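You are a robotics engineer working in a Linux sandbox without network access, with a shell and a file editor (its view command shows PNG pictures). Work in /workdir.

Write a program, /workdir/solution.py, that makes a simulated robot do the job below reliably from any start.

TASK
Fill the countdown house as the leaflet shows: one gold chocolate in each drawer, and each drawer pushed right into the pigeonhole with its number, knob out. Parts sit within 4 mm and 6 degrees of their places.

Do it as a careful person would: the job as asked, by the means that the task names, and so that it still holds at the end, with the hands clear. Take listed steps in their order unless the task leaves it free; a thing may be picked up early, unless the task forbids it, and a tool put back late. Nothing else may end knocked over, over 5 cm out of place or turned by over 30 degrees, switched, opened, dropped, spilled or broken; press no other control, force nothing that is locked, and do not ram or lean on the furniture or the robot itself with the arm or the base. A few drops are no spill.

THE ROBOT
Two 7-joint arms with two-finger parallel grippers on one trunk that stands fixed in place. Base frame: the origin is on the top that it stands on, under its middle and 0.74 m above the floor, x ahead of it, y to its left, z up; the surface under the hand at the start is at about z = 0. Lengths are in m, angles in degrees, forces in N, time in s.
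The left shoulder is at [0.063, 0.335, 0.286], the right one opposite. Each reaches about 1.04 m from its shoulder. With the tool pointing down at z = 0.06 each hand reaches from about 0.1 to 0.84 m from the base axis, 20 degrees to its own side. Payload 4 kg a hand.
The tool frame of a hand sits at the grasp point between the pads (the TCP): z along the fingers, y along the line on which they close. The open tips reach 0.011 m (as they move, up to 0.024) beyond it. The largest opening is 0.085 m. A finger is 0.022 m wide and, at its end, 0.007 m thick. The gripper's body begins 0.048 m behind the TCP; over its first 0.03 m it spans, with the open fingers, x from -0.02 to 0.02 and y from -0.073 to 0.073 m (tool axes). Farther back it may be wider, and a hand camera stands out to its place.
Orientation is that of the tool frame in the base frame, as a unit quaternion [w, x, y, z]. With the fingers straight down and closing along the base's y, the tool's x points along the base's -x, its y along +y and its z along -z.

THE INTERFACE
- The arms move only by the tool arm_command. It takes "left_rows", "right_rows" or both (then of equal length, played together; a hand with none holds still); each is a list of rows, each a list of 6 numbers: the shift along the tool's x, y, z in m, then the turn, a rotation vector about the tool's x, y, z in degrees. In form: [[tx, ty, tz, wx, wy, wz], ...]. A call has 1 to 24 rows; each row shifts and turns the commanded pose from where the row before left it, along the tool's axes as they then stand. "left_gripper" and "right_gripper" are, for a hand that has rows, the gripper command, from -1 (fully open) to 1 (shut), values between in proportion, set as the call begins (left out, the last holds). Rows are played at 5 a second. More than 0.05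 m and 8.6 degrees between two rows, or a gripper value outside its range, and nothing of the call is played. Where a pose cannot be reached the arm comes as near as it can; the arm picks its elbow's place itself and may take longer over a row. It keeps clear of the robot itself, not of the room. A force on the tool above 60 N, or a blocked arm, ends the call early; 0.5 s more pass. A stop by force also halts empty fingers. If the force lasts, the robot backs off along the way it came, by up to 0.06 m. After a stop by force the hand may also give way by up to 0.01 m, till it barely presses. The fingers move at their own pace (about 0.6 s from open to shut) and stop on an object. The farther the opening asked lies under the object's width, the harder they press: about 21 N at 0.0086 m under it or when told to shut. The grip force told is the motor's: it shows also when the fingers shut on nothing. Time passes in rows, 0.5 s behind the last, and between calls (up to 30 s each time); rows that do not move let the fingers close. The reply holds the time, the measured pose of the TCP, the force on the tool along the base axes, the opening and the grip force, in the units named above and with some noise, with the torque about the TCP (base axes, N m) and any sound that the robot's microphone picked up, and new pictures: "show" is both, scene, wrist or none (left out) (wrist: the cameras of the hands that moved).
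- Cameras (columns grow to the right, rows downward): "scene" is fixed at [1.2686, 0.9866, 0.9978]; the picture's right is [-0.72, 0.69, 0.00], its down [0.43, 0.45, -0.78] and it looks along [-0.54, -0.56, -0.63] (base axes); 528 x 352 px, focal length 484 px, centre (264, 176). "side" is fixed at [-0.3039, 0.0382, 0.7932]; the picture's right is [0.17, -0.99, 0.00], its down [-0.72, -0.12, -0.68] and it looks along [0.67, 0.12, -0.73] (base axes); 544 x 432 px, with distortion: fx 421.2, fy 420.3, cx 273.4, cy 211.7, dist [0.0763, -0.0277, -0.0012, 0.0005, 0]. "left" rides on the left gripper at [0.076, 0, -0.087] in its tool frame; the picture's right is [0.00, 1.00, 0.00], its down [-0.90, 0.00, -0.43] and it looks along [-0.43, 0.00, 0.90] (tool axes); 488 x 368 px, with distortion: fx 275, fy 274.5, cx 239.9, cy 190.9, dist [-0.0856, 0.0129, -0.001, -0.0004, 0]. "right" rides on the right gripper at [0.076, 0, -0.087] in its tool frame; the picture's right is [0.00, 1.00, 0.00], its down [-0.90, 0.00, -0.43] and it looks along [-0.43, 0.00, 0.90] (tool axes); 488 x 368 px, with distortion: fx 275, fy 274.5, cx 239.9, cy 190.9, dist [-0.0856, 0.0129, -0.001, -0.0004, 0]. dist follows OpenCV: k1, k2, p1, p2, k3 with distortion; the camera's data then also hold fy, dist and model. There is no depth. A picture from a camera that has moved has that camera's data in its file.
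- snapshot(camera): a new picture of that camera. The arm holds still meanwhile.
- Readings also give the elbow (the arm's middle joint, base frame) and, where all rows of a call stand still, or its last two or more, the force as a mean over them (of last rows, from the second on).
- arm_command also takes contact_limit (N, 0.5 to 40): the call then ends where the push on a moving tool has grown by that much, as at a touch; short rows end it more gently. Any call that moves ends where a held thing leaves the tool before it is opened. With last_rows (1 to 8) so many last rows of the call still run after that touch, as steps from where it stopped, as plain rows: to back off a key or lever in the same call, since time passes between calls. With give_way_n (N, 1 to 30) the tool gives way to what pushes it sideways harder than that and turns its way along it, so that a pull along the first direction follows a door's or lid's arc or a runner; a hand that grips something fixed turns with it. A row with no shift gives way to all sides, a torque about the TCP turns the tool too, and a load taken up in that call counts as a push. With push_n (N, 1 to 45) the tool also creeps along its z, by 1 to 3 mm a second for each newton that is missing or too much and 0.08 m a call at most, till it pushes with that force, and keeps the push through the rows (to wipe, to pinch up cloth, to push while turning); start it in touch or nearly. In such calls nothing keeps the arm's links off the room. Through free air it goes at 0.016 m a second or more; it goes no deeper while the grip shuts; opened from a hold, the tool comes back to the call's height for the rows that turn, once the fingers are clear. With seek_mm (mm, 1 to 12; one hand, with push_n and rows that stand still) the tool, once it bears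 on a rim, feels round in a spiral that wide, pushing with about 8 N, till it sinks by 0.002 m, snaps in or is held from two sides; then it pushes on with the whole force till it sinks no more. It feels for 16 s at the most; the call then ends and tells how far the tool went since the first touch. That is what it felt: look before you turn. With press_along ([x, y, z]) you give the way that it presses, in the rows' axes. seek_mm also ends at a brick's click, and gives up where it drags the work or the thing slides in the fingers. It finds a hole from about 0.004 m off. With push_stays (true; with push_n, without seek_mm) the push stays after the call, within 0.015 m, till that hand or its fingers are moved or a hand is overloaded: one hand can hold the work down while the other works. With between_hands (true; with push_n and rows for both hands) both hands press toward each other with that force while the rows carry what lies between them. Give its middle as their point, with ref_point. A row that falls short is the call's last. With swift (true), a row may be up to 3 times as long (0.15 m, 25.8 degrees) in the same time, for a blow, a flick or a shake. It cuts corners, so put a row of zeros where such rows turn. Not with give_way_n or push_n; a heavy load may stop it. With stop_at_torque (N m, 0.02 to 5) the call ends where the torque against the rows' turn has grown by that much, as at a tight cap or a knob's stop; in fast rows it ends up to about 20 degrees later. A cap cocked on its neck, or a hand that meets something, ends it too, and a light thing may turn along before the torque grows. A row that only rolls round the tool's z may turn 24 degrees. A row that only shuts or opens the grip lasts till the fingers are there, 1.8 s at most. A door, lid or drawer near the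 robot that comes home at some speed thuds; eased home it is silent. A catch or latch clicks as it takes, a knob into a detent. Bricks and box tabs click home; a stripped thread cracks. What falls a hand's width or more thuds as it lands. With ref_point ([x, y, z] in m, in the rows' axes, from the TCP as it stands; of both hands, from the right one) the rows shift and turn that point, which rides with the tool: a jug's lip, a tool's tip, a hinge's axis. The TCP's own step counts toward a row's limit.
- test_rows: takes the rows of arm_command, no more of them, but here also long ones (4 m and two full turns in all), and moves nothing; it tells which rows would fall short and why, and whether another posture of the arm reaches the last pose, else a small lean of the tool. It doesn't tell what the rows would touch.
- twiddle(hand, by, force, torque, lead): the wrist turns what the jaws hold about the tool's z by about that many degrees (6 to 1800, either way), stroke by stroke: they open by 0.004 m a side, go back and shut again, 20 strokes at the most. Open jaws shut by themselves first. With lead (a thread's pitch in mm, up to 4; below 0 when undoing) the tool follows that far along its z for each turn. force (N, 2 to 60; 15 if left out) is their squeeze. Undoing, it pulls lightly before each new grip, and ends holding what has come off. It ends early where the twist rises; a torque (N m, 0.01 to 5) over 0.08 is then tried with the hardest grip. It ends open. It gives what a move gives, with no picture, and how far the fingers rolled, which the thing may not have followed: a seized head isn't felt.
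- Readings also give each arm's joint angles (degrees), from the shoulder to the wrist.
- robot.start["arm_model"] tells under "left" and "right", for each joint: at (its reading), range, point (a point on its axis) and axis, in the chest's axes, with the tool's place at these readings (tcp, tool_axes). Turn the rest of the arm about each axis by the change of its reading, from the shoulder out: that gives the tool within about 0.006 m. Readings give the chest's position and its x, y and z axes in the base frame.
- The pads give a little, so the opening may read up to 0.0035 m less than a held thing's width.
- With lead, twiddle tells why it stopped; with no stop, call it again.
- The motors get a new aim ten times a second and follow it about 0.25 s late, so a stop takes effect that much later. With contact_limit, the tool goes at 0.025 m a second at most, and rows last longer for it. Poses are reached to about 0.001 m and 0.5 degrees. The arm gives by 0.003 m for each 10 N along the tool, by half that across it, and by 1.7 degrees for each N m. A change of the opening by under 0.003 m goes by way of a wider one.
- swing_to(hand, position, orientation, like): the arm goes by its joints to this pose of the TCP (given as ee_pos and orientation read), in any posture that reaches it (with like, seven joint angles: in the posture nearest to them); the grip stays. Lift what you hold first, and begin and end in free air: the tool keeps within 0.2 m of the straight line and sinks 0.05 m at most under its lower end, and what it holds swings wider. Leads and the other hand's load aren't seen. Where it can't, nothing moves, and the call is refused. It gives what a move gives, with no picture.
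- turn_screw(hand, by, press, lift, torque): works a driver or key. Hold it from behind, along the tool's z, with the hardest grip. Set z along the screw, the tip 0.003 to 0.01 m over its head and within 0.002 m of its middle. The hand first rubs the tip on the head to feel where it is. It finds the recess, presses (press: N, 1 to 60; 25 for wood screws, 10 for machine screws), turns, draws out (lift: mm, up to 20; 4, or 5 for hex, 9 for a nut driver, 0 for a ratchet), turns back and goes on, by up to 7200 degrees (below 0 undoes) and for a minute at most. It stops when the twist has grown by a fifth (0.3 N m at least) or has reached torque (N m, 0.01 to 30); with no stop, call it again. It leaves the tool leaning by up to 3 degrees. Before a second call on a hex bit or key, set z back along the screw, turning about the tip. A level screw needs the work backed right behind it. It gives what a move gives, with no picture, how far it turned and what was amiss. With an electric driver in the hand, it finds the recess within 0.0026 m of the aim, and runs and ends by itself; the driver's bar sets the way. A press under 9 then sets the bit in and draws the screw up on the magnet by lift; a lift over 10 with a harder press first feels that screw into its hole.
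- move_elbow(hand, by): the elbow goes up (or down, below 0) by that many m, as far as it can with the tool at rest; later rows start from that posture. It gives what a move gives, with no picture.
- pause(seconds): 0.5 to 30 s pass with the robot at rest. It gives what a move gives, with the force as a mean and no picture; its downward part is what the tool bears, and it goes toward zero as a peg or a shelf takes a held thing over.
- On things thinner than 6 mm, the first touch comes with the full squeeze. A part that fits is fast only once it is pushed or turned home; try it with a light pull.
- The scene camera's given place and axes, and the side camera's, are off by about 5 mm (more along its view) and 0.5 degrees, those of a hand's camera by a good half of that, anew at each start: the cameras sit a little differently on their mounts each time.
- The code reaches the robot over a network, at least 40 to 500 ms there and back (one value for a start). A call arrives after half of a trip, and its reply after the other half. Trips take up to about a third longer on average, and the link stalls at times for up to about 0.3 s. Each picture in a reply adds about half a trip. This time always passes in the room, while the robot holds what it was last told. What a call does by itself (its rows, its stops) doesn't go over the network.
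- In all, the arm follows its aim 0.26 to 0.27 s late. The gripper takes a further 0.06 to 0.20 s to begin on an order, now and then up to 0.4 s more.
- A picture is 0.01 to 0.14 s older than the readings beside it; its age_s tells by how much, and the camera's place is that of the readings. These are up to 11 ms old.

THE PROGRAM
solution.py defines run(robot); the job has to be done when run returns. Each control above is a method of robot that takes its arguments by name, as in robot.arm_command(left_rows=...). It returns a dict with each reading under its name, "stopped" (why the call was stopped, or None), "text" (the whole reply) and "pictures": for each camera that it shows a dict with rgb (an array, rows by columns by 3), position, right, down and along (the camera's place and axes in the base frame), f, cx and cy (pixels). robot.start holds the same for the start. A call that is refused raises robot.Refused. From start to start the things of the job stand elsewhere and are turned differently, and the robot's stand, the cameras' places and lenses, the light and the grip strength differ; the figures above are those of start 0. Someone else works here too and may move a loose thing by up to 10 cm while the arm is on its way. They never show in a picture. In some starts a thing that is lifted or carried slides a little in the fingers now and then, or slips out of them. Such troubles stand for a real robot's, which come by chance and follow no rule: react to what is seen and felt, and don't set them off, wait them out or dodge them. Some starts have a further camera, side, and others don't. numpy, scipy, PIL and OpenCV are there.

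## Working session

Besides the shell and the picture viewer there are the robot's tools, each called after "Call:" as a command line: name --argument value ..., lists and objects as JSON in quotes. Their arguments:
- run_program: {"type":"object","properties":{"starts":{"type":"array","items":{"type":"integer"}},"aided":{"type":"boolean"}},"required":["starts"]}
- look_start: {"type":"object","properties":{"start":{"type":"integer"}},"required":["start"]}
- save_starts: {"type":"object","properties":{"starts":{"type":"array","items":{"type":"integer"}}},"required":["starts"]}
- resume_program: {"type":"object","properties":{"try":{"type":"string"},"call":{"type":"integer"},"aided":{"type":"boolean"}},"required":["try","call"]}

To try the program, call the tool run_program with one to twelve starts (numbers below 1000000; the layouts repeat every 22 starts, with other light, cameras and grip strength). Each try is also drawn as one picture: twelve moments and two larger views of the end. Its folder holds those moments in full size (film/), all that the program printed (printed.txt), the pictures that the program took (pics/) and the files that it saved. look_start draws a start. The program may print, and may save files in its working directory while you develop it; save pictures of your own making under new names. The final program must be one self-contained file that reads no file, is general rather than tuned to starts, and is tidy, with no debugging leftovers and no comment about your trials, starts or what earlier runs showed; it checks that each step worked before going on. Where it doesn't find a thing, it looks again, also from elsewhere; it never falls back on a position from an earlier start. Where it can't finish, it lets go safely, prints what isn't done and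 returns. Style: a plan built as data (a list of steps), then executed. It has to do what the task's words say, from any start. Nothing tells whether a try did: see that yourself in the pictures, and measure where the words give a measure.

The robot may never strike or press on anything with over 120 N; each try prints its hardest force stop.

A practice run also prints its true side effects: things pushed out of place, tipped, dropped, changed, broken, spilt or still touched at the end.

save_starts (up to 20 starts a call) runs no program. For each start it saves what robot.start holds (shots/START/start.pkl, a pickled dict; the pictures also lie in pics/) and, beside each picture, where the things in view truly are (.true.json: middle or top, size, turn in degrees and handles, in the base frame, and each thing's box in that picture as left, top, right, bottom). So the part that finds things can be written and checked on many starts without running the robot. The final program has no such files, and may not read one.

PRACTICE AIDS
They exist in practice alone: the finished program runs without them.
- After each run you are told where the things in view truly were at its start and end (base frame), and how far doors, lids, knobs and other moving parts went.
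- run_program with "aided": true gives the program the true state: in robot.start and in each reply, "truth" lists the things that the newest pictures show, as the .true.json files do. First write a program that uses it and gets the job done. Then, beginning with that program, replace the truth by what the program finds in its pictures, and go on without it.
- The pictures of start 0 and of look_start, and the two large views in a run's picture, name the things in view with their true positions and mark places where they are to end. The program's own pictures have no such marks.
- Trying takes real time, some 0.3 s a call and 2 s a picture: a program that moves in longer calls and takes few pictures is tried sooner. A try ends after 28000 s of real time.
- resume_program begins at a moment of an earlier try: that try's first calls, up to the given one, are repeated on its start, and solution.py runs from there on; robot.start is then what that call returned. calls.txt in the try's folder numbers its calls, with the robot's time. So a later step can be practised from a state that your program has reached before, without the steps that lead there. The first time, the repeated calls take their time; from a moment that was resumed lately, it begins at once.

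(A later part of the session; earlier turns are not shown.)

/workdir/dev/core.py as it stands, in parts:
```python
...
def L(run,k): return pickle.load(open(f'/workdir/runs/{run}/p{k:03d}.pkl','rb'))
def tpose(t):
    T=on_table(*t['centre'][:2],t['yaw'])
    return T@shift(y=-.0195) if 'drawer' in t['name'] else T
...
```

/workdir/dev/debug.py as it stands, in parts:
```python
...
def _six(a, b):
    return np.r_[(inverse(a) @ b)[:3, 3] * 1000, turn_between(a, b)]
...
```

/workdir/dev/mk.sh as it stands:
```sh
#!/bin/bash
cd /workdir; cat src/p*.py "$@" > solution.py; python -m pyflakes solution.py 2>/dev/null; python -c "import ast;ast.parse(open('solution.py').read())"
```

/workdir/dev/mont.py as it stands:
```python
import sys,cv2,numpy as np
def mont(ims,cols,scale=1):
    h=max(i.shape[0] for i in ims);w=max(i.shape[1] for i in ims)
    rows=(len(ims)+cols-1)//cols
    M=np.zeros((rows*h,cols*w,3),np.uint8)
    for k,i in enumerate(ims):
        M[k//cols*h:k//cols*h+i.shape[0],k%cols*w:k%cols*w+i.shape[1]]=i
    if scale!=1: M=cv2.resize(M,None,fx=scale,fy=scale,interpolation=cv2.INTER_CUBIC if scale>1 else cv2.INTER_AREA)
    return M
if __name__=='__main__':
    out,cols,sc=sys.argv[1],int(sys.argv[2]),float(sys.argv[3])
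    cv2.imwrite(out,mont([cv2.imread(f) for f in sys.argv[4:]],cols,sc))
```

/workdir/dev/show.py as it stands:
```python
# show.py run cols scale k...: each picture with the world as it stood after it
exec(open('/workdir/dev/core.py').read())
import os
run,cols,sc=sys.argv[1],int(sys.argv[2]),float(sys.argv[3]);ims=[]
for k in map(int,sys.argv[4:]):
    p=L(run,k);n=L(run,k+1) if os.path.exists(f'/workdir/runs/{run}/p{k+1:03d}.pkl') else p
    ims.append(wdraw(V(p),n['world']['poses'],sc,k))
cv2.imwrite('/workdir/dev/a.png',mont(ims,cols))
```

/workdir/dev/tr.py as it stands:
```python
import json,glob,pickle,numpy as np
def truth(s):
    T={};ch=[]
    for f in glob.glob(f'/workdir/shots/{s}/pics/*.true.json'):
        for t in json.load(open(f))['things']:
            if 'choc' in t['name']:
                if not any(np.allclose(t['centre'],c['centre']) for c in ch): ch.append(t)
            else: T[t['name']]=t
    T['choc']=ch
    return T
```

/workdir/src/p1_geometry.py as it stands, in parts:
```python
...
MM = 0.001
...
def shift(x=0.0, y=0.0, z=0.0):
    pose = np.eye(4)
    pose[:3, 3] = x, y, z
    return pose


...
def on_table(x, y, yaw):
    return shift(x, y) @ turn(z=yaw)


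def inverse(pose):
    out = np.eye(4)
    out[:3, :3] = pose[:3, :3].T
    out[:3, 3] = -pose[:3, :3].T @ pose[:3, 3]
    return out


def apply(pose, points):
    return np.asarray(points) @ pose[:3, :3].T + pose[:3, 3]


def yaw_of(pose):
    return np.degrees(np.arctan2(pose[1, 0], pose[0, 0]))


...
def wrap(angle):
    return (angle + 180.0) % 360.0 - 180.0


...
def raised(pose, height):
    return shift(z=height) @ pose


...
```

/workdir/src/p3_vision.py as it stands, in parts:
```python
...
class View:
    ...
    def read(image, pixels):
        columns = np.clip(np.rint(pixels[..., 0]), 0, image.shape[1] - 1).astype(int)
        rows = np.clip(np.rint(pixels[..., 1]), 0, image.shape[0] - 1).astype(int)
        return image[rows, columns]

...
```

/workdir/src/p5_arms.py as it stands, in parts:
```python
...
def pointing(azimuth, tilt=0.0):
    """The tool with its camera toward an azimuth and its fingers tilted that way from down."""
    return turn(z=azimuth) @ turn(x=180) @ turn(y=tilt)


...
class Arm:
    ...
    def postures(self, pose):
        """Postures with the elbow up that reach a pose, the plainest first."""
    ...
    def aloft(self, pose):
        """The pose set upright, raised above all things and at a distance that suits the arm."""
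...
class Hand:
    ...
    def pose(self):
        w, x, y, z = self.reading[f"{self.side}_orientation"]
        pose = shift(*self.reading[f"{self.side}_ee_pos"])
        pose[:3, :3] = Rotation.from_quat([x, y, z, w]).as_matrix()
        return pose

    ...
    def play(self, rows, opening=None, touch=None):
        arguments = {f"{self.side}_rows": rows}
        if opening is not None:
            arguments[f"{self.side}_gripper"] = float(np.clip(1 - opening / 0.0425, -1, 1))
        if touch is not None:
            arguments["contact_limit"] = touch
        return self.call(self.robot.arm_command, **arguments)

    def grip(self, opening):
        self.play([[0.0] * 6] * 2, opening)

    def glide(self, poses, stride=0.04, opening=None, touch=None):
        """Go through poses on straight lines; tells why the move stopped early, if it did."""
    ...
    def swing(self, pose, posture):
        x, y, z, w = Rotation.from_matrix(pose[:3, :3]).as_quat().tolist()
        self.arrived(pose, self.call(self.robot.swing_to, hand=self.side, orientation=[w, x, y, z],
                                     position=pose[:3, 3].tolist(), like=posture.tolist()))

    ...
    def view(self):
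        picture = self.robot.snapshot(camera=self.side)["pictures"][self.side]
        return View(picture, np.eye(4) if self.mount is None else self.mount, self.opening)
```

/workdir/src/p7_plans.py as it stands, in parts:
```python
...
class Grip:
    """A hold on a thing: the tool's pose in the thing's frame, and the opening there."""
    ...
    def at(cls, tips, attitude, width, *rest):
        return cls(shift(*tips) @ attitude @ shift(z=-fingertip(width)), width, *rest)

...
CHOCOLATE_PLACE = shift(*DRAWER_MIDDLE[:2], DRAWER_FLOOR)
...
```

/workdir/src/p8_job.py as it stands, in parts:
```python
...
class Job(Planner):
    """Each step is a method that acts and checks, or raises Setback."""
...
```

View /workdir/runs/009_start1/film.png

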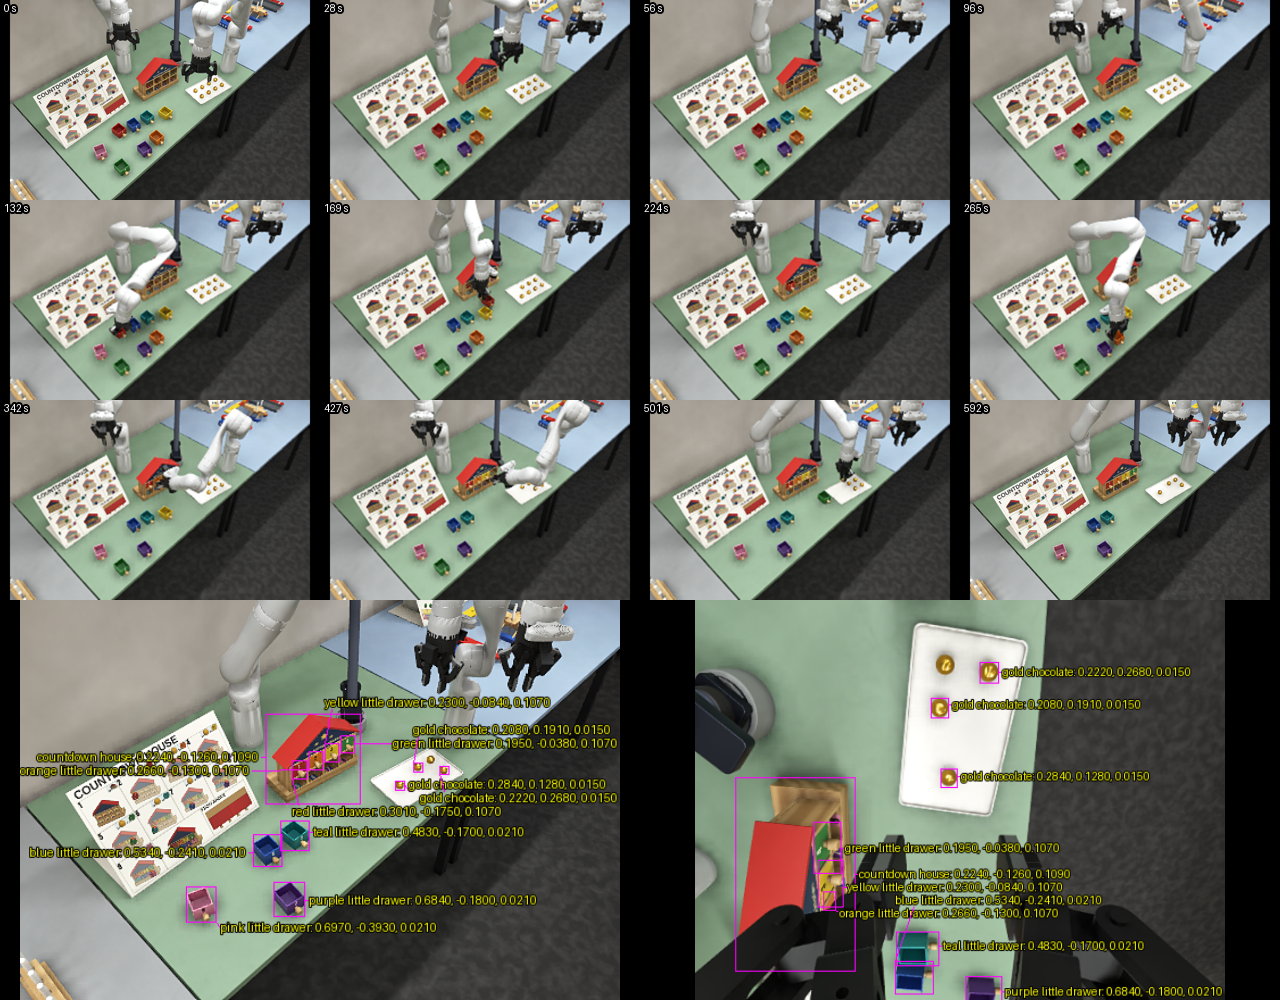

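```bash
cd /workdir/dev; export OMP_NUM_THREADS=1; python show.py 009_start1 3 1.3 55 56 57 13 16 20; python - <<'E'
exec(open('/workdir/dev/core.py').read())
for k in (55,56,57):
    p=L('009_start1',k);print(k,p['tool'][:3,:].round(3).tolist(),[(t['centre']) for t in p['truth'] if 'choc' in t['name']])
    print({n:(T[:3,3]*1000).round().tolist() for n,T in p['world']['poses'].items() if 'choc' in n})
E
grep -E "open (19|2[0-3])\.. [0-9][0-9]N" ../runs/009_start1/log.txt | cut -c1-220
```

```text
55 [[-0.455, -0.611, -0.648, 0.29], [-0.354, 0.792, -0.497, 0.037], [0.817, 0.003, -0.576, 0.143]] [[0.25, -0.139, 0.101], [0.223, -0.087, 0.101], [0.253, 0.224, 0.015], [0.222, 0.268, 0.015], [0.293, -0.18, 0.101], [0.18, -0.047, 0.101], [0.208, 0.191, 0.015]]
{'chocolate 0': [224.0, 271.0, 4.0], 'chocolate 1': [180.0, 236.0, 4.0], 'chocolate 2': [254.0, 223.0, 4.0], 'chocolate 7': [209.0, 192.0, 4.0]}
56 [[-0.695, 0.719, -0.002, 0.253], [0.719, 0.695, 0.001, 0.224], [0.002, -0.001, -1.0, 0.096]] [[0.25, -0.139, 0.101], [0.223, -0.087, 0.101], [0.253, 0.224, 0.015], [0.222, 0.268, 0.015], [0.293, -0.18, 0.101], [0.18, -0.047, 0.101], [0.208, 0.191, 0.015]]
{'chocolate 0': [224.0, 271.0, 4.0], 'chocolate 1': [180.0, 236.0, 4.0], 'chocolate 2': [254.0, 223.0, 4.0], 'chocolate 7': [209.0, 192.0, 4.0]}
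57 [[-0.695, 0.719, 0.002, 0.254], [0.719, 0.695, -0.001, 0.224], [-0.002, 0.001, -1.0, 0.094]] [[0.25, -0.139, 0.101], [0.223, -0.087, 0.101], [0.284, 0.128, 0.015], [0.222, 0.268, 0.015], [0.293, -0.18, 0.101], [0.18, -0.047, 0.101], [0.208, 0.191, 0.015]]
{'chocolate 0': [222.0, 268.0, 4.0], 'chocolate 1': [177.0, 235.0, 4.0], 'chocolate 2': [254.0, 224.0, 4.0], 'chocolate 7': [208.0, 191.0, 4.0]}
    164.9s cpu 13 right 2 [270.8 103.7  33.6] [66. 43.  3. 99. -4. 38. 67.]  open 21.3 17N [-0.1, 0.1, -0.3]  
    165.7s cpu 13 right 1 [271.8 104.5  53.8] [66. 41.  3. 98. -4. 41. 67.]  open 21.3 17N [-0.5, 0.2, -0.4]  
    168.9s cpu 13 right 13 [379.4 -99.5  85.8] [ 37.  30.   2. 114.  -1.  36.  93.]  open 21.3 17N [0.2, 0.6, -0.7]  
    170.2s cpu 14 right 2 [353.1 -59.7  85.3] [ 43.  30.   2. 114.  -2.  36.  87.]  open 21.3 18N [-1.4, 0.8, 0.1]  
    172.0s cpu 14 right 6 [353.9 -61.3  61.8] [ 43.  33.   1. 115.  -1.  32.  87.]  open 21.3 18N [1.3, -0.4, 0.4]  
    296.6s cpu 19 right 2 [317.  136.5  32.6] [63. 48.  4. 88. -4. 44. 69.]  open 22.1 18N [0.0, 0.8, 0.3]  
    297.6s cpu 19 right 2 [315.4 136.1  53.2] [64. 46.  4. 88. -3. 47. 68.]  open 22.1 18N [-0.2, -0.4, 0.4]  
    300.6s cpu 19 right 12 [392.3 -48.   85.1] [ 42.  34.   2. 106.  -2.  40.  89.]  open 22.1 18N [-0.3, 0.1, -0.7]  
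    301.8s cpu 19 right 2 [369.7 -12.8  85.3] [ 47.  34.   2. 105.  -2.  41.  84.]  open 22.1 18N [0.3, -0.3, -0.3]  
    379.4s cpu 24 right 2 [284.7 180.8  32.8] [67. 51.  2. 82. -2. 48. 73.]  open 20.5 16N [0.3, 0.2, 0.0]  
    380.4s cpu 24 right 2 [285.2 179.7  53.7] [67. 48.  2. 81. -2. 50. 72.]  open 20.5 17N [0.1, -0.1, 0.1]  
    384.0s cpu 24 right 15 [ 475.1 -106.9   85.3] [ 28.  37.  -0.  99.   1.  44. 109.]  open 20.5 17N [0.2, -0.9, -0.3]  
    385.3s cpu 24 right 2 [446.7 -74.7  87.6] [ 32.  36.  -1. 101.   0.  43. 104.]  open 20.5 17N [0.5, 0.0, 0.3]  
    387.3s cpu 24 right 7 [447.3 -75.6  61.3] [ 33.  39.   0. 102.  -1.  39. 105.]  open 20.5 17N [-0.3, 0.2, -0.5]  
    500.1s cpu 29 right 2 [240.4 146.9  33.8] [71. 46.  3. 93. -3. 42. 61.]  open 20.9 17N [0.1, -0.7, -0.6]  
    501.3s cpu 29 right 3 [238.7 145.   89.2] [71. 40.  3. 91. -2. 48. 60.]  open 20.9 17N [-0.6, -0.5, -0.2]  
    503.7s cpu 29 right 9 [355.4   1.2  84.1] [ 49.  35.   2. 105.  -2.  41.  81.]  open 20.9 16N [-0.3, 0.2, 0.3]  
    504.9s cpu 29 right 2 [329.7  33.7  88.2] [ 54.  35.   2. 103.  -1.  42.  75.]  open 20.9 16N [-0.7, 0.7, -1.2]  
    506.9s cpu 29 right 7 [328.7  32.9  64.3] [ 54.  37.   1. 104.  -1.  38.  75.]  open 20.9 17N [-0.4, -0.5, 0.9]  
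```

View /workdir/dev/a.png

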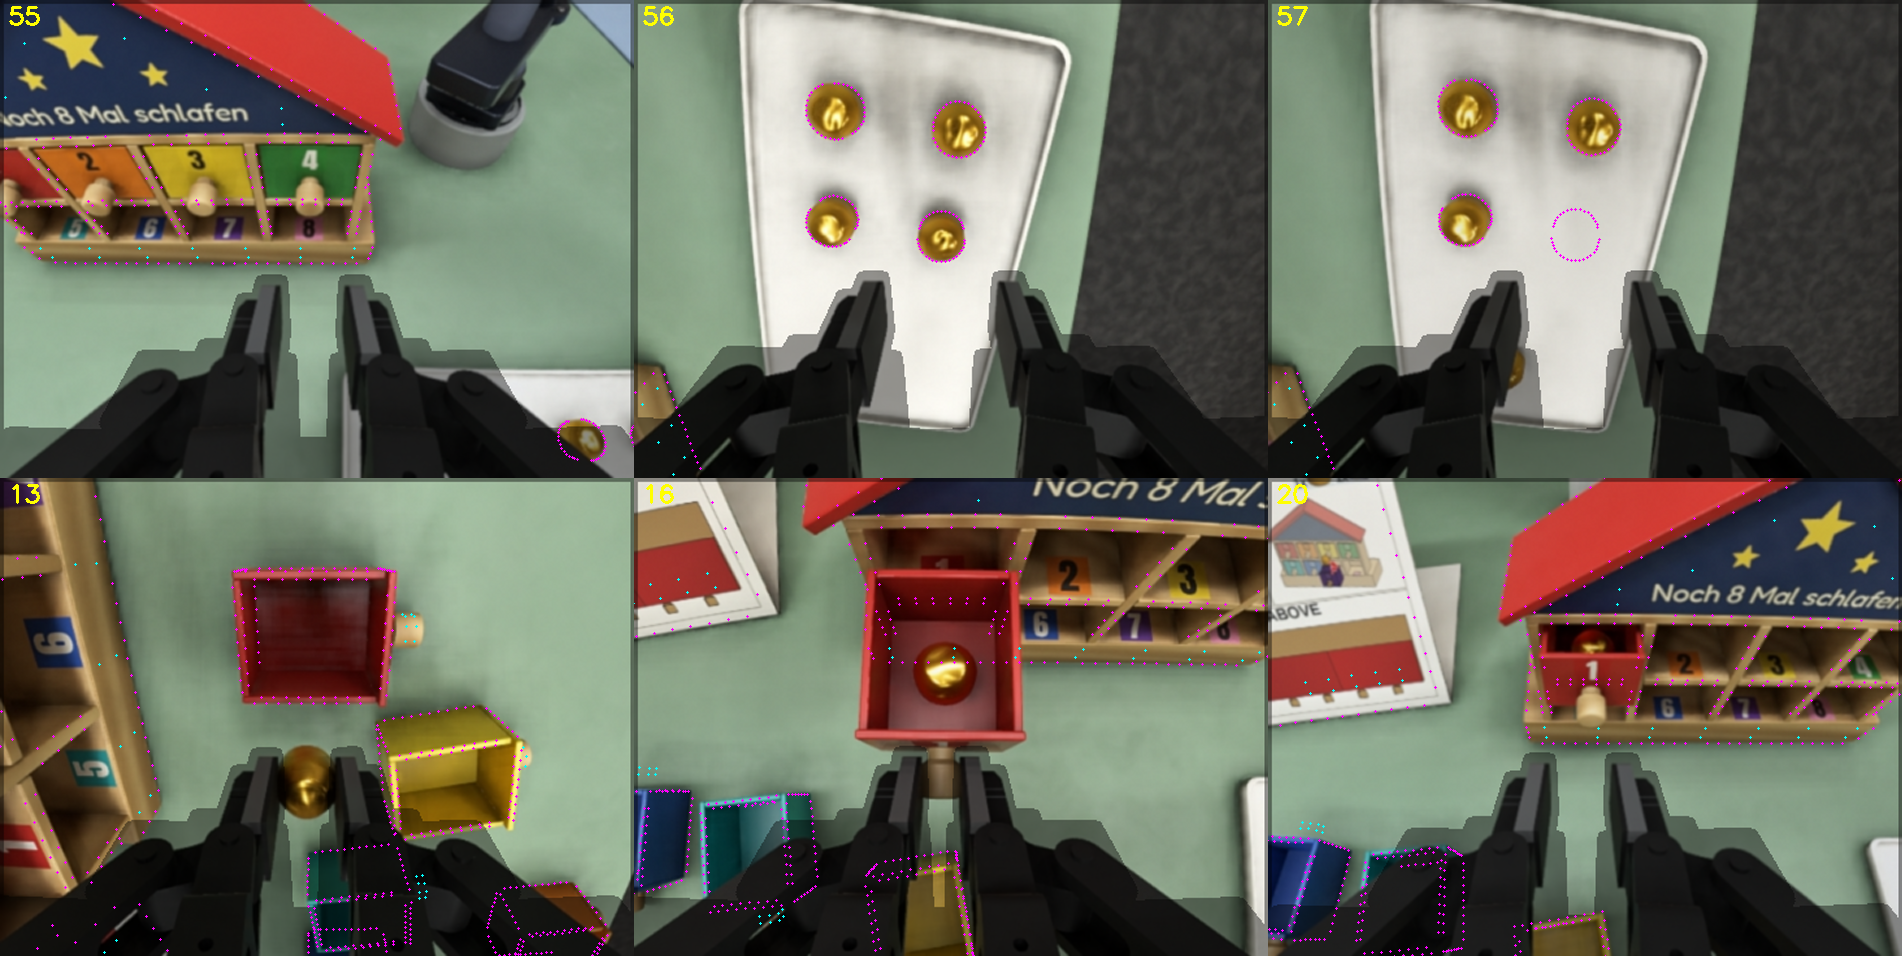

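```bash
cd /workdir/runs/009_start1; sed -n '/STEP fill orange/,/STEP slide_in orange/p' log.txt | cut -c1-250; grep -nE " (29[5-9]|30[0-9]|37[7-9]|38[0-9]|39[0-2]|57[5-9]|58[0-3])\.[0-9] s" calls.txt | cut -d: -f2 | tr '\n' ';'; printf 'def run(robot):\n    pass\n' > /workdir/solution.py
```

```text
STEP fill orange
    277.4s cpu 19 right 7 [370.1 -11.3 339.5] [  92.   36.   86.   80.  -37.   96. -154.]  open 57.8 0N [0.4, 0.0, -0.5]  
          err [-3.3 -1.   0.5 -0.2  0.2  0.1] 
    289.3s cpu 19 right swing [316.8 136.5 340.2] [64. 31.  7. 58. -4. 91. 68.] [ 1.  0.  3.  0. -2.  0.  1.] open 57.8 0N [0.2, -0.6, -0.2]  
    291.3s cpu 19 right 7 [318.5 137.1  95.5] [64. 43.  5. 85. -4. 53. 69.]  open 39.9 0N [-0.5, -1.1, 0.7]  
          err [-0.8  1.  -0.5  0.2 -0.1  0.1] 
  view 25 right
    294.7s cpu 19 right 2 [317.  136.4  32.5] [63. 48.  4. 88. -4. 44. 69.]  open 39.9 0N [0.4, -0.6, 0.0]  
          err [ 0.4  0.8  0.5 -0.   0.3  0.1] 4
    296.6s cpu 19 right 2 [317.  136.5  32.6] [63. 48.  4. 88. -4. 44. 69.]  open 22.1 18N [0.0, 0.8, 0.3]  
    297.6s cpu 19 right 2 [315.4 136.1  53.2] [64. 46.  4. 88. -3. 47. 68.]  open 22.1 18N [-0.2, -0.4, 0.4]  
          err [ 1.1 -0.7 -0.2 -0.3 -0.4  0.1] 
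    300.6s cpu 19 right 12 [392.3 -48.   85.1] [ 42.  34.   2. 106.  -2.  40.  89.]  open 22.1 18N [-0.3, 0.1, -0.7]  
          err [ 0.1 -1.6 -0.1  0.2  0.2 -0. ] 
  view 26 right
held [ 1.8 -0.3 -0.5 -0.  -0.   0. ] 1.0 0.5 0.875
    301.8s cpu 19 right 2 [369.7 -12.8  85.3] [ 47.  34.   2. 105.  -2.  41.  84.]  open 22.1 18N [0.3, -0.3, -0.3]  
          err [ 0.2  2.6  0.2  0.2  0.2 -0.2] 
    303.7s cpu 19 right 7 [367.8 -14.   67.4] [ 47.  36.   2. 106.  -2.  38.  83.]  open 15.1 0N [1.0, 0.3, 0.2] stopped in row 7 (right hand): the held thing left the tool; the commanded pose is now the 
          err [ 0.4  0.3 -6.9 -0.2 -0.2  0.3] 2
release [   0.3   28.1   37.9   -0.3   -0.1 -127.3]
    304.9s cpu 19 right 2 [367.8 -14.   67.3] [ 47.  36.   2. 106.  -2.  38.  83.]  open 27.9 0N [0.1, -1.1, -1.3]  
    306.3s cpu 19 right 4 [368.5 -14.8 129.1] [ 47.  30.   2. 103.  -1.  47.  82.]  open 27.9 0N [0.2, -0.1, 0.8]  
          err [-1.2  0.3  0.2 -0.1  0.1  0. ] 
  view 27 right
STEP slide_in orange
118 296.6 s arm_command;119 297.6 s arm_command;120 300.6 s arm_command;121 300.7 s snapshot;122 301.8 s arm_command;123 303.7 s arm_command;124 304.9 s arm_command;125 306.3 s arm_command;126 306.4 s snapshot;127 308.7 s arm_command;160 378.0 s arm_command;161 379.4 s arm_command;162 380.4 s arm_command;163 384.0 s arm_command;164 384.1 s snapshot;165 385.3 s arm_command;166 387.3 s arm_command;167 388.5 s arm_command;168 389.9 s arm_command;169 389.9 s snapshot;170 392.3 s arm_command;259 575.5 s swing_to;260 577.5 s arm_command;261 577.6 s snapshot;262 580.8 s arm_command;263 582.2 s arm_command;264 583.4 s arm_command;
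```

Call:
resume_program --try "009_start1" --call 170

```text
start 1: the program ran to its end; ended at 391 s after 0 calls; force stops 0; side effects: none; picture: runs/010_start1/film.png
truly, at the start (base frame, m): countdown house middle [0.224, -0.126, 0.109], turned 128.0 degrees; red little drawer middle [0.569, -0.312, 0.021], turned 138.0 degrees; gold chocolate middle [0.316, 0.136, 0.015], turned 125.0 degrees; orange little drawer middle [0.616, -0.12, 0.021], turned 132.0 degrees; gold chocolate middle [0.285, 0.18, 0.015], turned 165.0 degrees; yellow little drawer middle [0.454, -0.072, 0.021], turned 137.0 degrees; gold chocolate middle [0.253, 0.224, 0.015], turned -155.0 degrees; green little drawer middle [0.778, -0.282, 0.021], turned 131.0 degrees; gold chocolate middle [0.222, 0.268, 0.015], turned -115.0 degrees; teal little drawer middle [0.483, -0.17, 0.021], turned 134.0 degrees; gold chocolate middle [0.27, 0.103, 0.015], turned -75.0 degrees; blue little drawer middle [0.534, -0.241, 0.021], turned 127.0 degrees; gold chocolate middle [0.239, 0.147, 0.015], turned -35.0 degrees; purple little drawer middle [0.684, -0.18, 0.021], turned 127.0 degrees; gold chocolate middle [0.208, 0.191, 0.015], turned 5.0 degrees; pink little drawer middle [0.697, -0.393, 0.021], turned 114.0 degrees
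truly, at the end (base frame, m): countdown house middle [0.224, -0.126, 0.109], turned 128.0 degrees; red little drawer middle [0.301, -0.175, 0.107], turned 128.0 degrees; gold chocolate middle [0.251, -0.138, 0.101], turned 126.0 degrees; orange little drawer middle [0.266, -0.129, 0.107], turned 128.0 degrees; gold chocolate middle [0.448, -0.076, 0.015], turned 163.0 degrees; yellow little drawer middle [0.454, -0.071, 0.021], turned 137.0 degrees; gold chocolate middle [0.253, 0.224, 0.015], turned -155.0 degrees; green little drawer middle [0.778, -0.282, 0.021], turned 131.0 degrees; gold chocolate middle [0.222, 0.268, 0.015], turned -115.0 degrees; teal little drawer middle [0.483, -0.17, 0.021], turned 134.0 degrees; gold chocolate middle [0.294, -0.18, 0.101], turned -82.0 degrees; blue little drawer middle [0.534, -0.241, 0.021], turned 127.0 degrees; gold chocolate middle [0.239, 0.147, 0.015], turned -35.0 degrees; purple little drawer middle [0.684, -0.18, 0.021], turned 127.0 degrees; gold chocolate middle [0.208, 0.191, 0.015], turned 5.0 degrees; pink little drawer middle [0.697, -0.393, 0.021], turned 114.0 degrees
```

```bash
cd /workdir/dev; cat > e6.py <<'E'

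def run(robot):
    job = Job(robot); hand = job.hands[1]
    def truth(): return [np.array(t['centre']) for t in robot.snapshot(camera='scene')['truth'] if 'choc' in t['name']]
    C = [np.array(t['centre']) for t in robot.start['truth'] if 'choc' in t['name']]
    print(len(C))
    first = True
    for c, (tip, sq) in zip(C, ((2, 9), (2, 6), (2, 4), (5, 9), (5, 6), (5, 4), (2, 20))):
        out = []
        for k, (dx, dy) in enumerate(((0, 0), (1.5, 1.5), (-2, -1))):
            g = Grip.at((0, 0, tip * MM), pointing(40, 0), 0.024, 0.016, sq * MM)
            P = shift(*c[:2], 0.004) @ g.tool @ shift(dx * MM, dy * MM)
            if first:
                top = hand.arm.aloft(P); job.swing(hand, top, next(hand.arm.postures(top))); first = False
            hand.glide([raised(P, 0.04)], opening=0.04)
            hand.glide([P], 0.02)
            z0 = hand.pose[2, 3]
            hand.play([[0.0] * 6] * 2, 0.024 - sq * MM)
            r = hand.reading
            a = 'z%.1f dz%.1f %.1f/%.0fN' % ((z0 - P[2, 3]) * 1000, (hand.pose[2, 3] - z0) * 1000, hand.opening * 1000, r['right_grip_force'])
            s = hand.glide([raised(P, 0.004), raised(P, 0.012), raised(P, 0.004)] * 2 + [raised(P, 0.001)], 0.003)
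            out.append(a + ' -> %.1f/%.0fN %s' % (hand.opening * 1000, r['right_grip_force'], 'LEFT' if s else ''))
            hand.play([[0.0] * 6] * 2, 0.04)
        hand.glide([raised(P, 0.04)])
        print(tip, sq, ' | '.join(out))
E
./mk.sh dev/debug.py dev/e6.py
```

```text
(no output)
```

Call:
run_program --starts '[2,6]' --aided true

```text
start 2: the program ran to its end; ended at 209 s after 114 calls; force stops 0; side effects: cd sweet7 broken; picture: runs/011_start2/film.png
truly, at the start (base frame, m): countdown house middle [0.249, -0.138, 0.109], turned 126.0 degrees; red little drawer middle [0.548, -0.41, 0.021], turned 149.0 degrees; gold chocolate middle [0.315, 0.142, 0.015], turned 126.0 degrees; orange little drawer middle [0.615, -0.117, 0.021], turned 140.0 degrees; gold chocolate middle [0.284, 0.186, 0.015], turned 166.0 degrees; yellow little drawer middle [0.401, -0.056, 0.021], turned 104.0 degrees; gold chocolate middle [0.252, 0.23, 0.015], turned -154.0 degrees; green little drawer middle [0.735, -0.288, 0.021], turned 150.0 degrees; gold chocolate middle [0.22, 0.273, 0.015], turned -114.0 degrees; teal little drawer middle [0.512, -0.011, 0.021], turned 156.0 degrees; gold chocolate middle [0.27, 0.109, 0.015], turned -74.0 degrees; blue little drawer middle [0.518, -0.293, 0.021], turned 154.0 degrees; gold chocolate middle [0.238, 0.153, 0.015], turned -34.0 degrees; purple little drawer middle [0.648, -0.244, 0.021], turned 97.0 degrees; gold chocolate middle [0.207, 0.197, 0.015], turned 6.0 degrees; pink little drawer middle [0.622, -0.47, 0.021], turned 161.0 degrees
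truly, at the end (base frame, m): countdown house middle [0.249, -0.138, 0.109], turned 126.0 degrees; red little drawer middle [0.548, -0.41, 0.021], turned 149.0 degrees; gold chocolate middle [0.313, 0.143, 0.015], turned 122.0 degrees; orange little drawer middle [0.615, -0.117, 0.021], turned 140.0 degrees; gold chocolate middle [0.285, 0.188, 0.015], turned 167.0 degrees; yellow little drawer middle [0.401, -0.056, 0.021], turned 104.0 degrees; gold chocolate middle [0.249, 0.23, 0.015], turned -150.0 degrees; green little drawer middle [0.735, -0.288, 0.021], turned 150.0 degrees; gold chocolate middle [0.218, 0.274, 0.015], turned -114.0 degrees; teal little drawer middle [0.512, -0.011, 0.021], turned 156.0 degrees; gold chocolate middle [0.271, 0.111, 0.015], turned -74.0 degrees; blue little drawer middle [0.518, -0.293, 0.021], turned 154.0 degrees; gold chocolate middle [0.239, 0.156, 0.015], turned -38.0 degrees; purple little drawer middle [0.648, -0.244, 0.021], turned 97.0 degrees; gold chocolate middle [0.209, 0.199, 0.015], turned 9.0 degrees; pink little drawer middle [0.622, -0.47, 0.021], turned 161.0 degrees
7
2 9 z0.1 dz0.1 21.2/21N -> 21.2/21N  | z-0.4 dz0.0 20.2/21N -> 20.2/21N  | z-0.3 dz-0.2 20.3/19N -> 20.3/19N 
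2 6 z0.8 dz0.1 22.9/14N -> 22.9/15N  | z0.0 dz0.1 22.7/15N -> 22.7/15N  | z1.4 dz0.1 22.3/14N -> 22.3/15N 
2 4 z-0.5 dz-0.2 23.1/8N -> 23.1/8N  | z-2.2 dz0.1 22.5/7N -> 22.5/7N  | z-1.2 dz-0.1 22.8/8N -> 22.8/8N 
5 9 z-2.2 dz0.7 20.9/20N -> 20.9/20N  | z-0.5 dz0.3 20.5/19N -> 20.5/19N  | z-0.3 dz-0.1 21.1/20N -> 21.1/20N 
5 6 z-0.2 dz-0.3 22.5/15N -> 22.5/15N  | z0.1 dz1.2 22.2/15N -> 22.2/14N  | z-0.8 dz1.1 22.4/14N -> 22.4/14N 
5 4 z0.9 dz-0.1 22.9/7N -> 22.9/7N  | z-0.7 dz0.1 23.0/8N -> 23.0/7N  | z1.0 dz0.1 22.8/8N -> 22.8/8N 
2 20 z-0.6 dz0.5 17.5/38N -> 14.7/37N  | z-0.2 dz-0.3 14.9/34N -> 14.9/34N  | z0.2 dz0.2 14.4/38N -> 14.4/37N

start 6: the program ran to its end; ended at 210 s after 114 calls; force stops 0; side effects: cd sweet1 broken; cd sweet7 broken; picture: runs/011_start6/film.png
truly, at the start (base frame, m): countdown house middle [0.242, -0.154, 0.109], turned 140.0 degrees; red little drawer middle [0.453, -0.306, 0.021], turned 176.0 degrees; gold chocolate middle [0.294, 0.161, 0.015], turned 147.0 degrees; orange little drawer middle [0.591, -0.146, 0.021], turned 129.0 degrees; gold chocolate middle [0.249, 0.19, 0.015], turned -173.0 degrees; yellow little drawer middle [0.434, -0.17, 0.021], turned 143.0 degrees; gold chocolate middle [0.204, 0.22, 0.015], turned -133.0 degrees; green little drawer middle [0.745, -0.26, 0.021], turned 115.0 degrees; gold chocolate middle [0.159, 0.25, 0.015], turned -93.0 degrees; teal little drawer middle [0.517, -0.035, 0.021], turned 107.0 degrees; gold chocolate middle [0.263, 0.114, 0.015], turned -53.0 degrees; blue little drawer middle [0.554, -0.255, 0.021], turned 137.0 degrees; gold chocolate middle [0.218, 0.143, 0.015], turned -13.0 degrees; purple little drawer middle [0.686, -0.201,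 0.021], turned 130.0 degrees; gold chocolate middle [0.173, 0.173, 0.015], turned 27.0 degrees; pink little drawer middle [0.597, -0.47, 0.021], turned 126.0 degrees
truly, at the end (base frame, m): countdown house middle [0.242, -0.154, 0.109], turned 140.0 degrees; red little drawer middle [0.453, -0.306, 0.021], turned 176.0 degrees; gold chocolate middle [0.293, 0.161, 0.015], turned 145.0 degrees; orange little drawer middle [0.591, -0.146, 0.021], turned 129.0 degrees; gold chocolate middle [0.249, 0.192, 0.015], turned -172.0 degrees; yellow little drawer middle [0.434, -0.17, 0.021], turned 143.0 degrees; gold chocolate middle [0.205, 0.224, 0.015], turned -132.0 degrees; green little drawer middle [0.745, -0.26, 0.021], turned 115.0 degrees; gold chocolate middle [0.157, 0.251, 0.015], turned -95.0 degrees; teal little drawer middle [0.517, -0.035, 0.021], turned 107.0 degrees; gold chocolate middle [0.264, 0.117, 0.015], turned -58.0 degrees; blue little drawer middle [0.554, -0.255, 0.021], turned 137.0 degrees; gold chocolate middle [0.217, 0.142, 0.015], turned -13.0 degrees; purple little drawer middle [0.686, -0.201, 0.021], turned 130.0 degrees; gold chocolate middle [0.172, 0.174, 0.015], turned 29.0 degrees; pink little drawer middle [0.597, -0.47, 0.021], turned 126.0 degrees
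7
2 9 z0.9 dz0.3 20.8/14N -> 20.8/14N  | z1.1 dz0.0 20.5/14N -> 20.5/14N  | z0.8 dz0.1 20.4/14N -> 20.4/14N 
2 6 z-0.1 dz1.2 22.3/13N -> 22.3/12N  | z-1.0 dz1.2 22.1/12N -> 22.1/12N  | z0.0 dz0.0 21.8/11N -> 21.8/12N 
2 4 z-1.3 dz0.0 22.8/9N -> 22.8/9N  | z-0.3 dz-0.3 22.9/8N -> 22.9/8N  | z2.4 dz-0.3 22.8/8N -> 22.8/9N 
5 9 z-0.9 dz-0.3 21.1/20N -> 21.1/21N  | z0.7 dz0.0 20.7/19N -> 20.7/19N  | z0.3 dz0.0 20.9/19N -> 20.9/19N 
5 6 z-1.2 dz0.2 23.0/14N -> 23.0/15N  | z0.8 dz-0.3 22.5/14N -> 22.5/14N  | z-1.3 dz-0.2 22.9/14N -> 22.9/14N 
5 4 z-1.2 dz0.1 22.7/7N -> 22.7/6N  | z-0.9 dz1.1 22.5/7N -> 22.5/7N  | z-0.1 dz0.2 22.8/7N -> 22.8/7N 
2 20 z0.0 dz0.0 19.6/25N -> 18.7/25N  | z-0.5 dz-0.1 18.9/24N -> 18.9/25N  | z-1.3 dz0.4 18.6/25N -> 18.6/25N
```

```bash
tail -1 /workdir/runs/01[1-2]*/calls.txt
```

```text
tail: option used in invalid context -- 1
```

```bash
cd /workdir/dev; export OMP_NUM_THREADS=1; cat > tt.py <<'E'
# tt.py run: where each chocolate truly lies in its drawer, view by view
exec(open('/workdir/dev/core.py').read())
import os
run=sys.argv[1];last={};k=0
while os.path.exists(f'/workdir/runs/{run}/p{k:03d}.pkl'):
    p=L(run,k);T=p['truth'] or [];out=[]
    for d in T:
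        if 'drawer' in d['name']:
            P=tpose(d)
            for c in T:
                if 'choc' in c['name']:
                    r=(apply(inverse(P),c['centre'])*1000-(0,28.5,d['centre'][2]*1000-21+14.5))
                    if np.abs(r).max()<30:
                        n=d['name'].split()[0]
                        if n not in last or np.abs(last[n]-r).max()>1.6: out.append(f"{n} {r.round(1)} tilt {c['tilt']} drawer z {d['centre'][2]} tilt {d['tilt']}");last[n]=r
    if out: print(k,*out)
    k+=1
E
python tt.py 009_start1; sed -n '/STEP fill green/,/STEP bring teal/p' ../runs/009_start1/log.txt | cut -c1-170 | tail -52
```

```text
14 red [1.  0.4 0.5] tilt 0 drawer z 0.021 tilt 0
27 orange [ 3.  10.   0.5] tilt 0 drawer z 0.021 tilt 0
36 yellow [ 1.7 -0.6  0.5] tilt 0 drawer z 0.021 tilt 0
48 green [1.8 8.4 0.5] tilt 0 drawer z 0.021 tilt 0
  view 49 left
    530.3s cpu 29 left 3 [373.7  67.3  28.1] [  3.  64. -14.  88. -29.  70. 148.]  open 34.2 0N [0.0, 0.5, 0.2]  
          err [-0.2  0.8 -0.4 -0.1 -0.2 -0.1] 4
    531.7s cpu 29 left 2 [373.8  67.4  28.2] [  3.  64. -15.  88. -29.  70. 149.]  open 14.9 31N [-0.3, 0.1, 0.1]  
    532.5s cpu 29 left 1 [375.1  66.2  47.5] [  3.  62. -15.  88. -29.  72. 147.]  open 14.9 31N [-0.3, -0.2, 0.2]  
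          err [-0.9 -0.9 -0.5  0.  -0.1 -0.1] 
    534.5s cpu 29 left 7 [286.8  32.  116.5] [  6.  50. -20. 105. -34.  65. 146.]  open 14.9 31N [-0.2, 0.0, -1.1]  
          err [ 0.6  0.2  0.9 -0.2  0.3  0.2] 
  view 50 left
held [-0.4  1.7  0.3  0.6  0.2  1.2] 0.9680851063829787 0.9215686274509803 1.0
house [ 0.3 -2.1 -0.  -0.8  0.1 -0. ] 0.9291338582677166 0.42474916387959866 [ -0.6 -66.2   2.6   1.7   0.2   1. ]
    535.5s cpu 30 left 1 [285.3  30.9 118.3] [  7.  48. -19. 105. -34.  64. 145.]  open 14.9 31N [-1.1, -0.3, 0.5]  
          err [-0.6  0.1 -1.  -0.2 -0.1  0. ] 
  view 51 left
held [ 0.1  0.4  0.4 -0.   0.1 -0.1] 0.9680851063829787 0.9215686274509803 0.9722222
house [-0.4 -0.6  1.3 -0.1  0.3  0.3] 0.9327731092436975 0.4006734006734007 [  0.  -65.7   4.3  -0.8  -0.2  -0.5]
    536.5s cpu 30 left 1 [283.3  30.6 116.6] [  6.  49. -20. 106. -34.  64. 146.]  open 14.9 31N [-0.5, -0.2, -0.2]  
          err [-0.1  0.6  0.7  0.2  0.1 -0.2] 
  view 52 left
held [ 0.1 -0.4 -0.2  0.   0.1  0. ] 0.9680851063829787 0.9215686274509803 1.0
house [-1.1 -0.5  1.5  0.2  0.6  0.5] 0.9256198347107438 0.4074074074074074 [  0.5 -63.9   3.6  -0.2  -0.2   0. ]
    538.3s cpu 30 left 5 [272.3  21.4 116.9] [  7.  48. -20. 107. -35.  62. 145.]  open 14.9 31N [0.5, 0.3, -1.0]  
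          err [ 0.7 -0.1  0.2 -0.1 -0.2 -0. ] 3
    539.9s cpu 30 left 5 [253.1   7.9 114.9] [  8.  48. -22. 110. -37.  58. 146.]  open 14.9 31N [1.5, -1.3, 0.1]  
          err [-1.1  1.  -0.5  0.1 -0.1  0.2] 3
    541.3s cpu 30 left 4 [239.2  -3.9 115.2] [ 10.  48. -23. 111. -39.  57. 145.]  open 14.9 31N [0.6, -0.2, -0.4]  
          err [ 0.6  0.2 -0.2 -0.2  0.3  0.1] 3
    543.0s cpu 30 left 8 [232.7  -9.1 114.1] [ 10.  49. -24. 111. -39.  56. 145.]  open 14.9 31N [0.9, 0.3, -0.4] stopped in row 6 (left hand): the force on the tool chan
          err [-4.8  0.2 -5.8 -0.2  0.4 -0.1] 3
depth [ 0.2  0.7  1.2  0.4 -0.2 -0.1]
    544.2s cpu 30 left 2 [232.9  -9.  115. ] [ 10.  48. -24. 111. -39.  56. 145.]  open 25.8 0N [0.0, 0.0, 0.3]  
    545.6s cpu 30 left 4 [274.4  22.6 150.2] [  6.  45. -22. 106. -35.  66. 142.]  open 25.8 0N [0.5, 0.1, 0.4]  
          err [-1.4  0.6 -0.9  0.1 -0.2 -0. ] 
  view 53 left
STEP push_home green
    548.5s cpu 30 left 9 [476.5 173.2 340.2] [ 13.  19. -11.  78.   3.  84. 120.]  open 25.8 0N [-0.1, 0.3, -0.4]  
          err [ 0.4  0.1 -0.2 -0.1  0.3 -0.1] 
    549.6s cpu 30 left swing [491.6 190.9 340.3] [ 17.  20.  -1.  76.   0.  84. 125.] [-1.  0. -2. -0.  1.  0. -0.] open 25.8 0N [-0.1, 0.5, -0.5]  
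    552.0s cpu 30 left 9 [293.6  34.4 142.9] [  8.  45. -14. 104. -38.  70. 146.]  open 22.5 0N [-0.8, -0.2, -0.6]  
          err [-0.8 -3.1 -1.   0.2 -0.1 -0.3] 
  view 54 left
    553.3s cpu 30 left 2 [266.1  18.2 112.8] [ 10.  48. -16. 109. -40.  62. 150.]  open 22.5 0N [0.1, -0.6, -1.1]  
          err [-0.   1.   1.7  0.1 -0.1  0.2] 
    555.5s cpu 30 left 8 [236.   -3.5 112.7] [ 12.  47. -18. 112. -43.  57. 150.]  open 22.5 0N [-0.3, 0.9, 0.6]  
          err [-1.7  2.1 -0.6  0.1 -0.3  0.1] 3
    557.2s cpu 30 left 8 [231.  -10.4 114.1] [ 13.  47. -19. 112. -44.  57. 149.]  open 22.5 0N [0.5, -0.1, -0.2] stopped in row 6 (left hand): the force on the tool chan
          err [-3.4 -0.4 -5.4 -0.1  0.2 -0.1] 3
pushed [-0.3  1.8  0.5  0.2 -0.2  0. ]
    558.6s cpu 30 left 4 [290.3  37.2 143. ] [  7.  45. -16. 105. -36.  69. 146.]  open 22.5 0N [-1.0, -0.4, 0.4]  
          err [-0.2  1.2 -0.3 -0.2 -0.2 -0.1] 
  view 55 left
STEP bring teal
```

```bash
cd /workdir/dev; cat > e7.py <<'E'

def run(robot):
    job = Job(robot); hand = job.hands[1]
    def tp(t): return on_table(*t['centre'][:2], t['yaw']) @ shift(y=-.0195)
    T = robot.start['truth']
    C = [np.array(t['centre']) for t in T if 'choc' in t['name']]
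    D = {t['name'].split()[0]: tp(t) for t in T if 'drawer' in t['name']}
    first = True
    for c, (n, depth, op, side) in zip(C, (('yellow', 0, 27, 0), ('teal', 0, 30, 0), ('orange', 0, 27, 90), ('blue', 8, 27, 0), ('purple', 0, 34, 0))):
        az = wrap(yaw_of(D[n]) + side); az = az if abs(az) < 100 else wrap(az + 180)
        g = Grip.at((0, 0, 3 * MM), pointing(az, 0), 0.024, 0.016, 4.5 * MM)
        P = shift(*c[:2], 0.004) @ g.tool
        if first:
            top = hand.arm.aloft(P); job.swing(hand, top, next(hand.arm.postures(top))); first = False
        hand.glide([raised(P, 0.06)], opening=0.04)
        hand.glide([P], 0.02)
        hand.grip(0.024 - 4.5 * MM)
        Q = shift(*(D[n] @ CHOCOLATE_PLACE)[:3, 3]) @ g.tool
        hand.glide([raised(P, 0.06), raised(Q, 0.06), raised(Q, 0.04)], 0.03)
        hand.glide([raised(Q, 0.036)])
        s = hand.glide([raised(Q, (depth - 1) * MM)], 0.003, touch=2)
        a = _six(Q, hand.pose)[:3], bool(s), round(hand.opening * 1000, 1)
        hand.view()
        hand.grip(op * MM); o = hand.opening * 1000, hand.reading['right_grip_force']
        hand.view()
        hand.glide([raised(hand.pose, 0.07)], 0.01)
        hand.view()
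        d = [t for t in _T if t['name'].startswith(n)][0]
        r = min((apply(inverse(tp(d)), t['centre']) * 1000 - (0, 28.5, 14.5) for t in _T if 'choc' in t['name']), key=np.linalg.norm)
        print(n, depth, op, side, a, o, 'choc', r, 'drawer moved', _six(D[n], tp(d)))
E
./mk.sh dev/debug.py dev/e7.py
```

```text
(no output)
```

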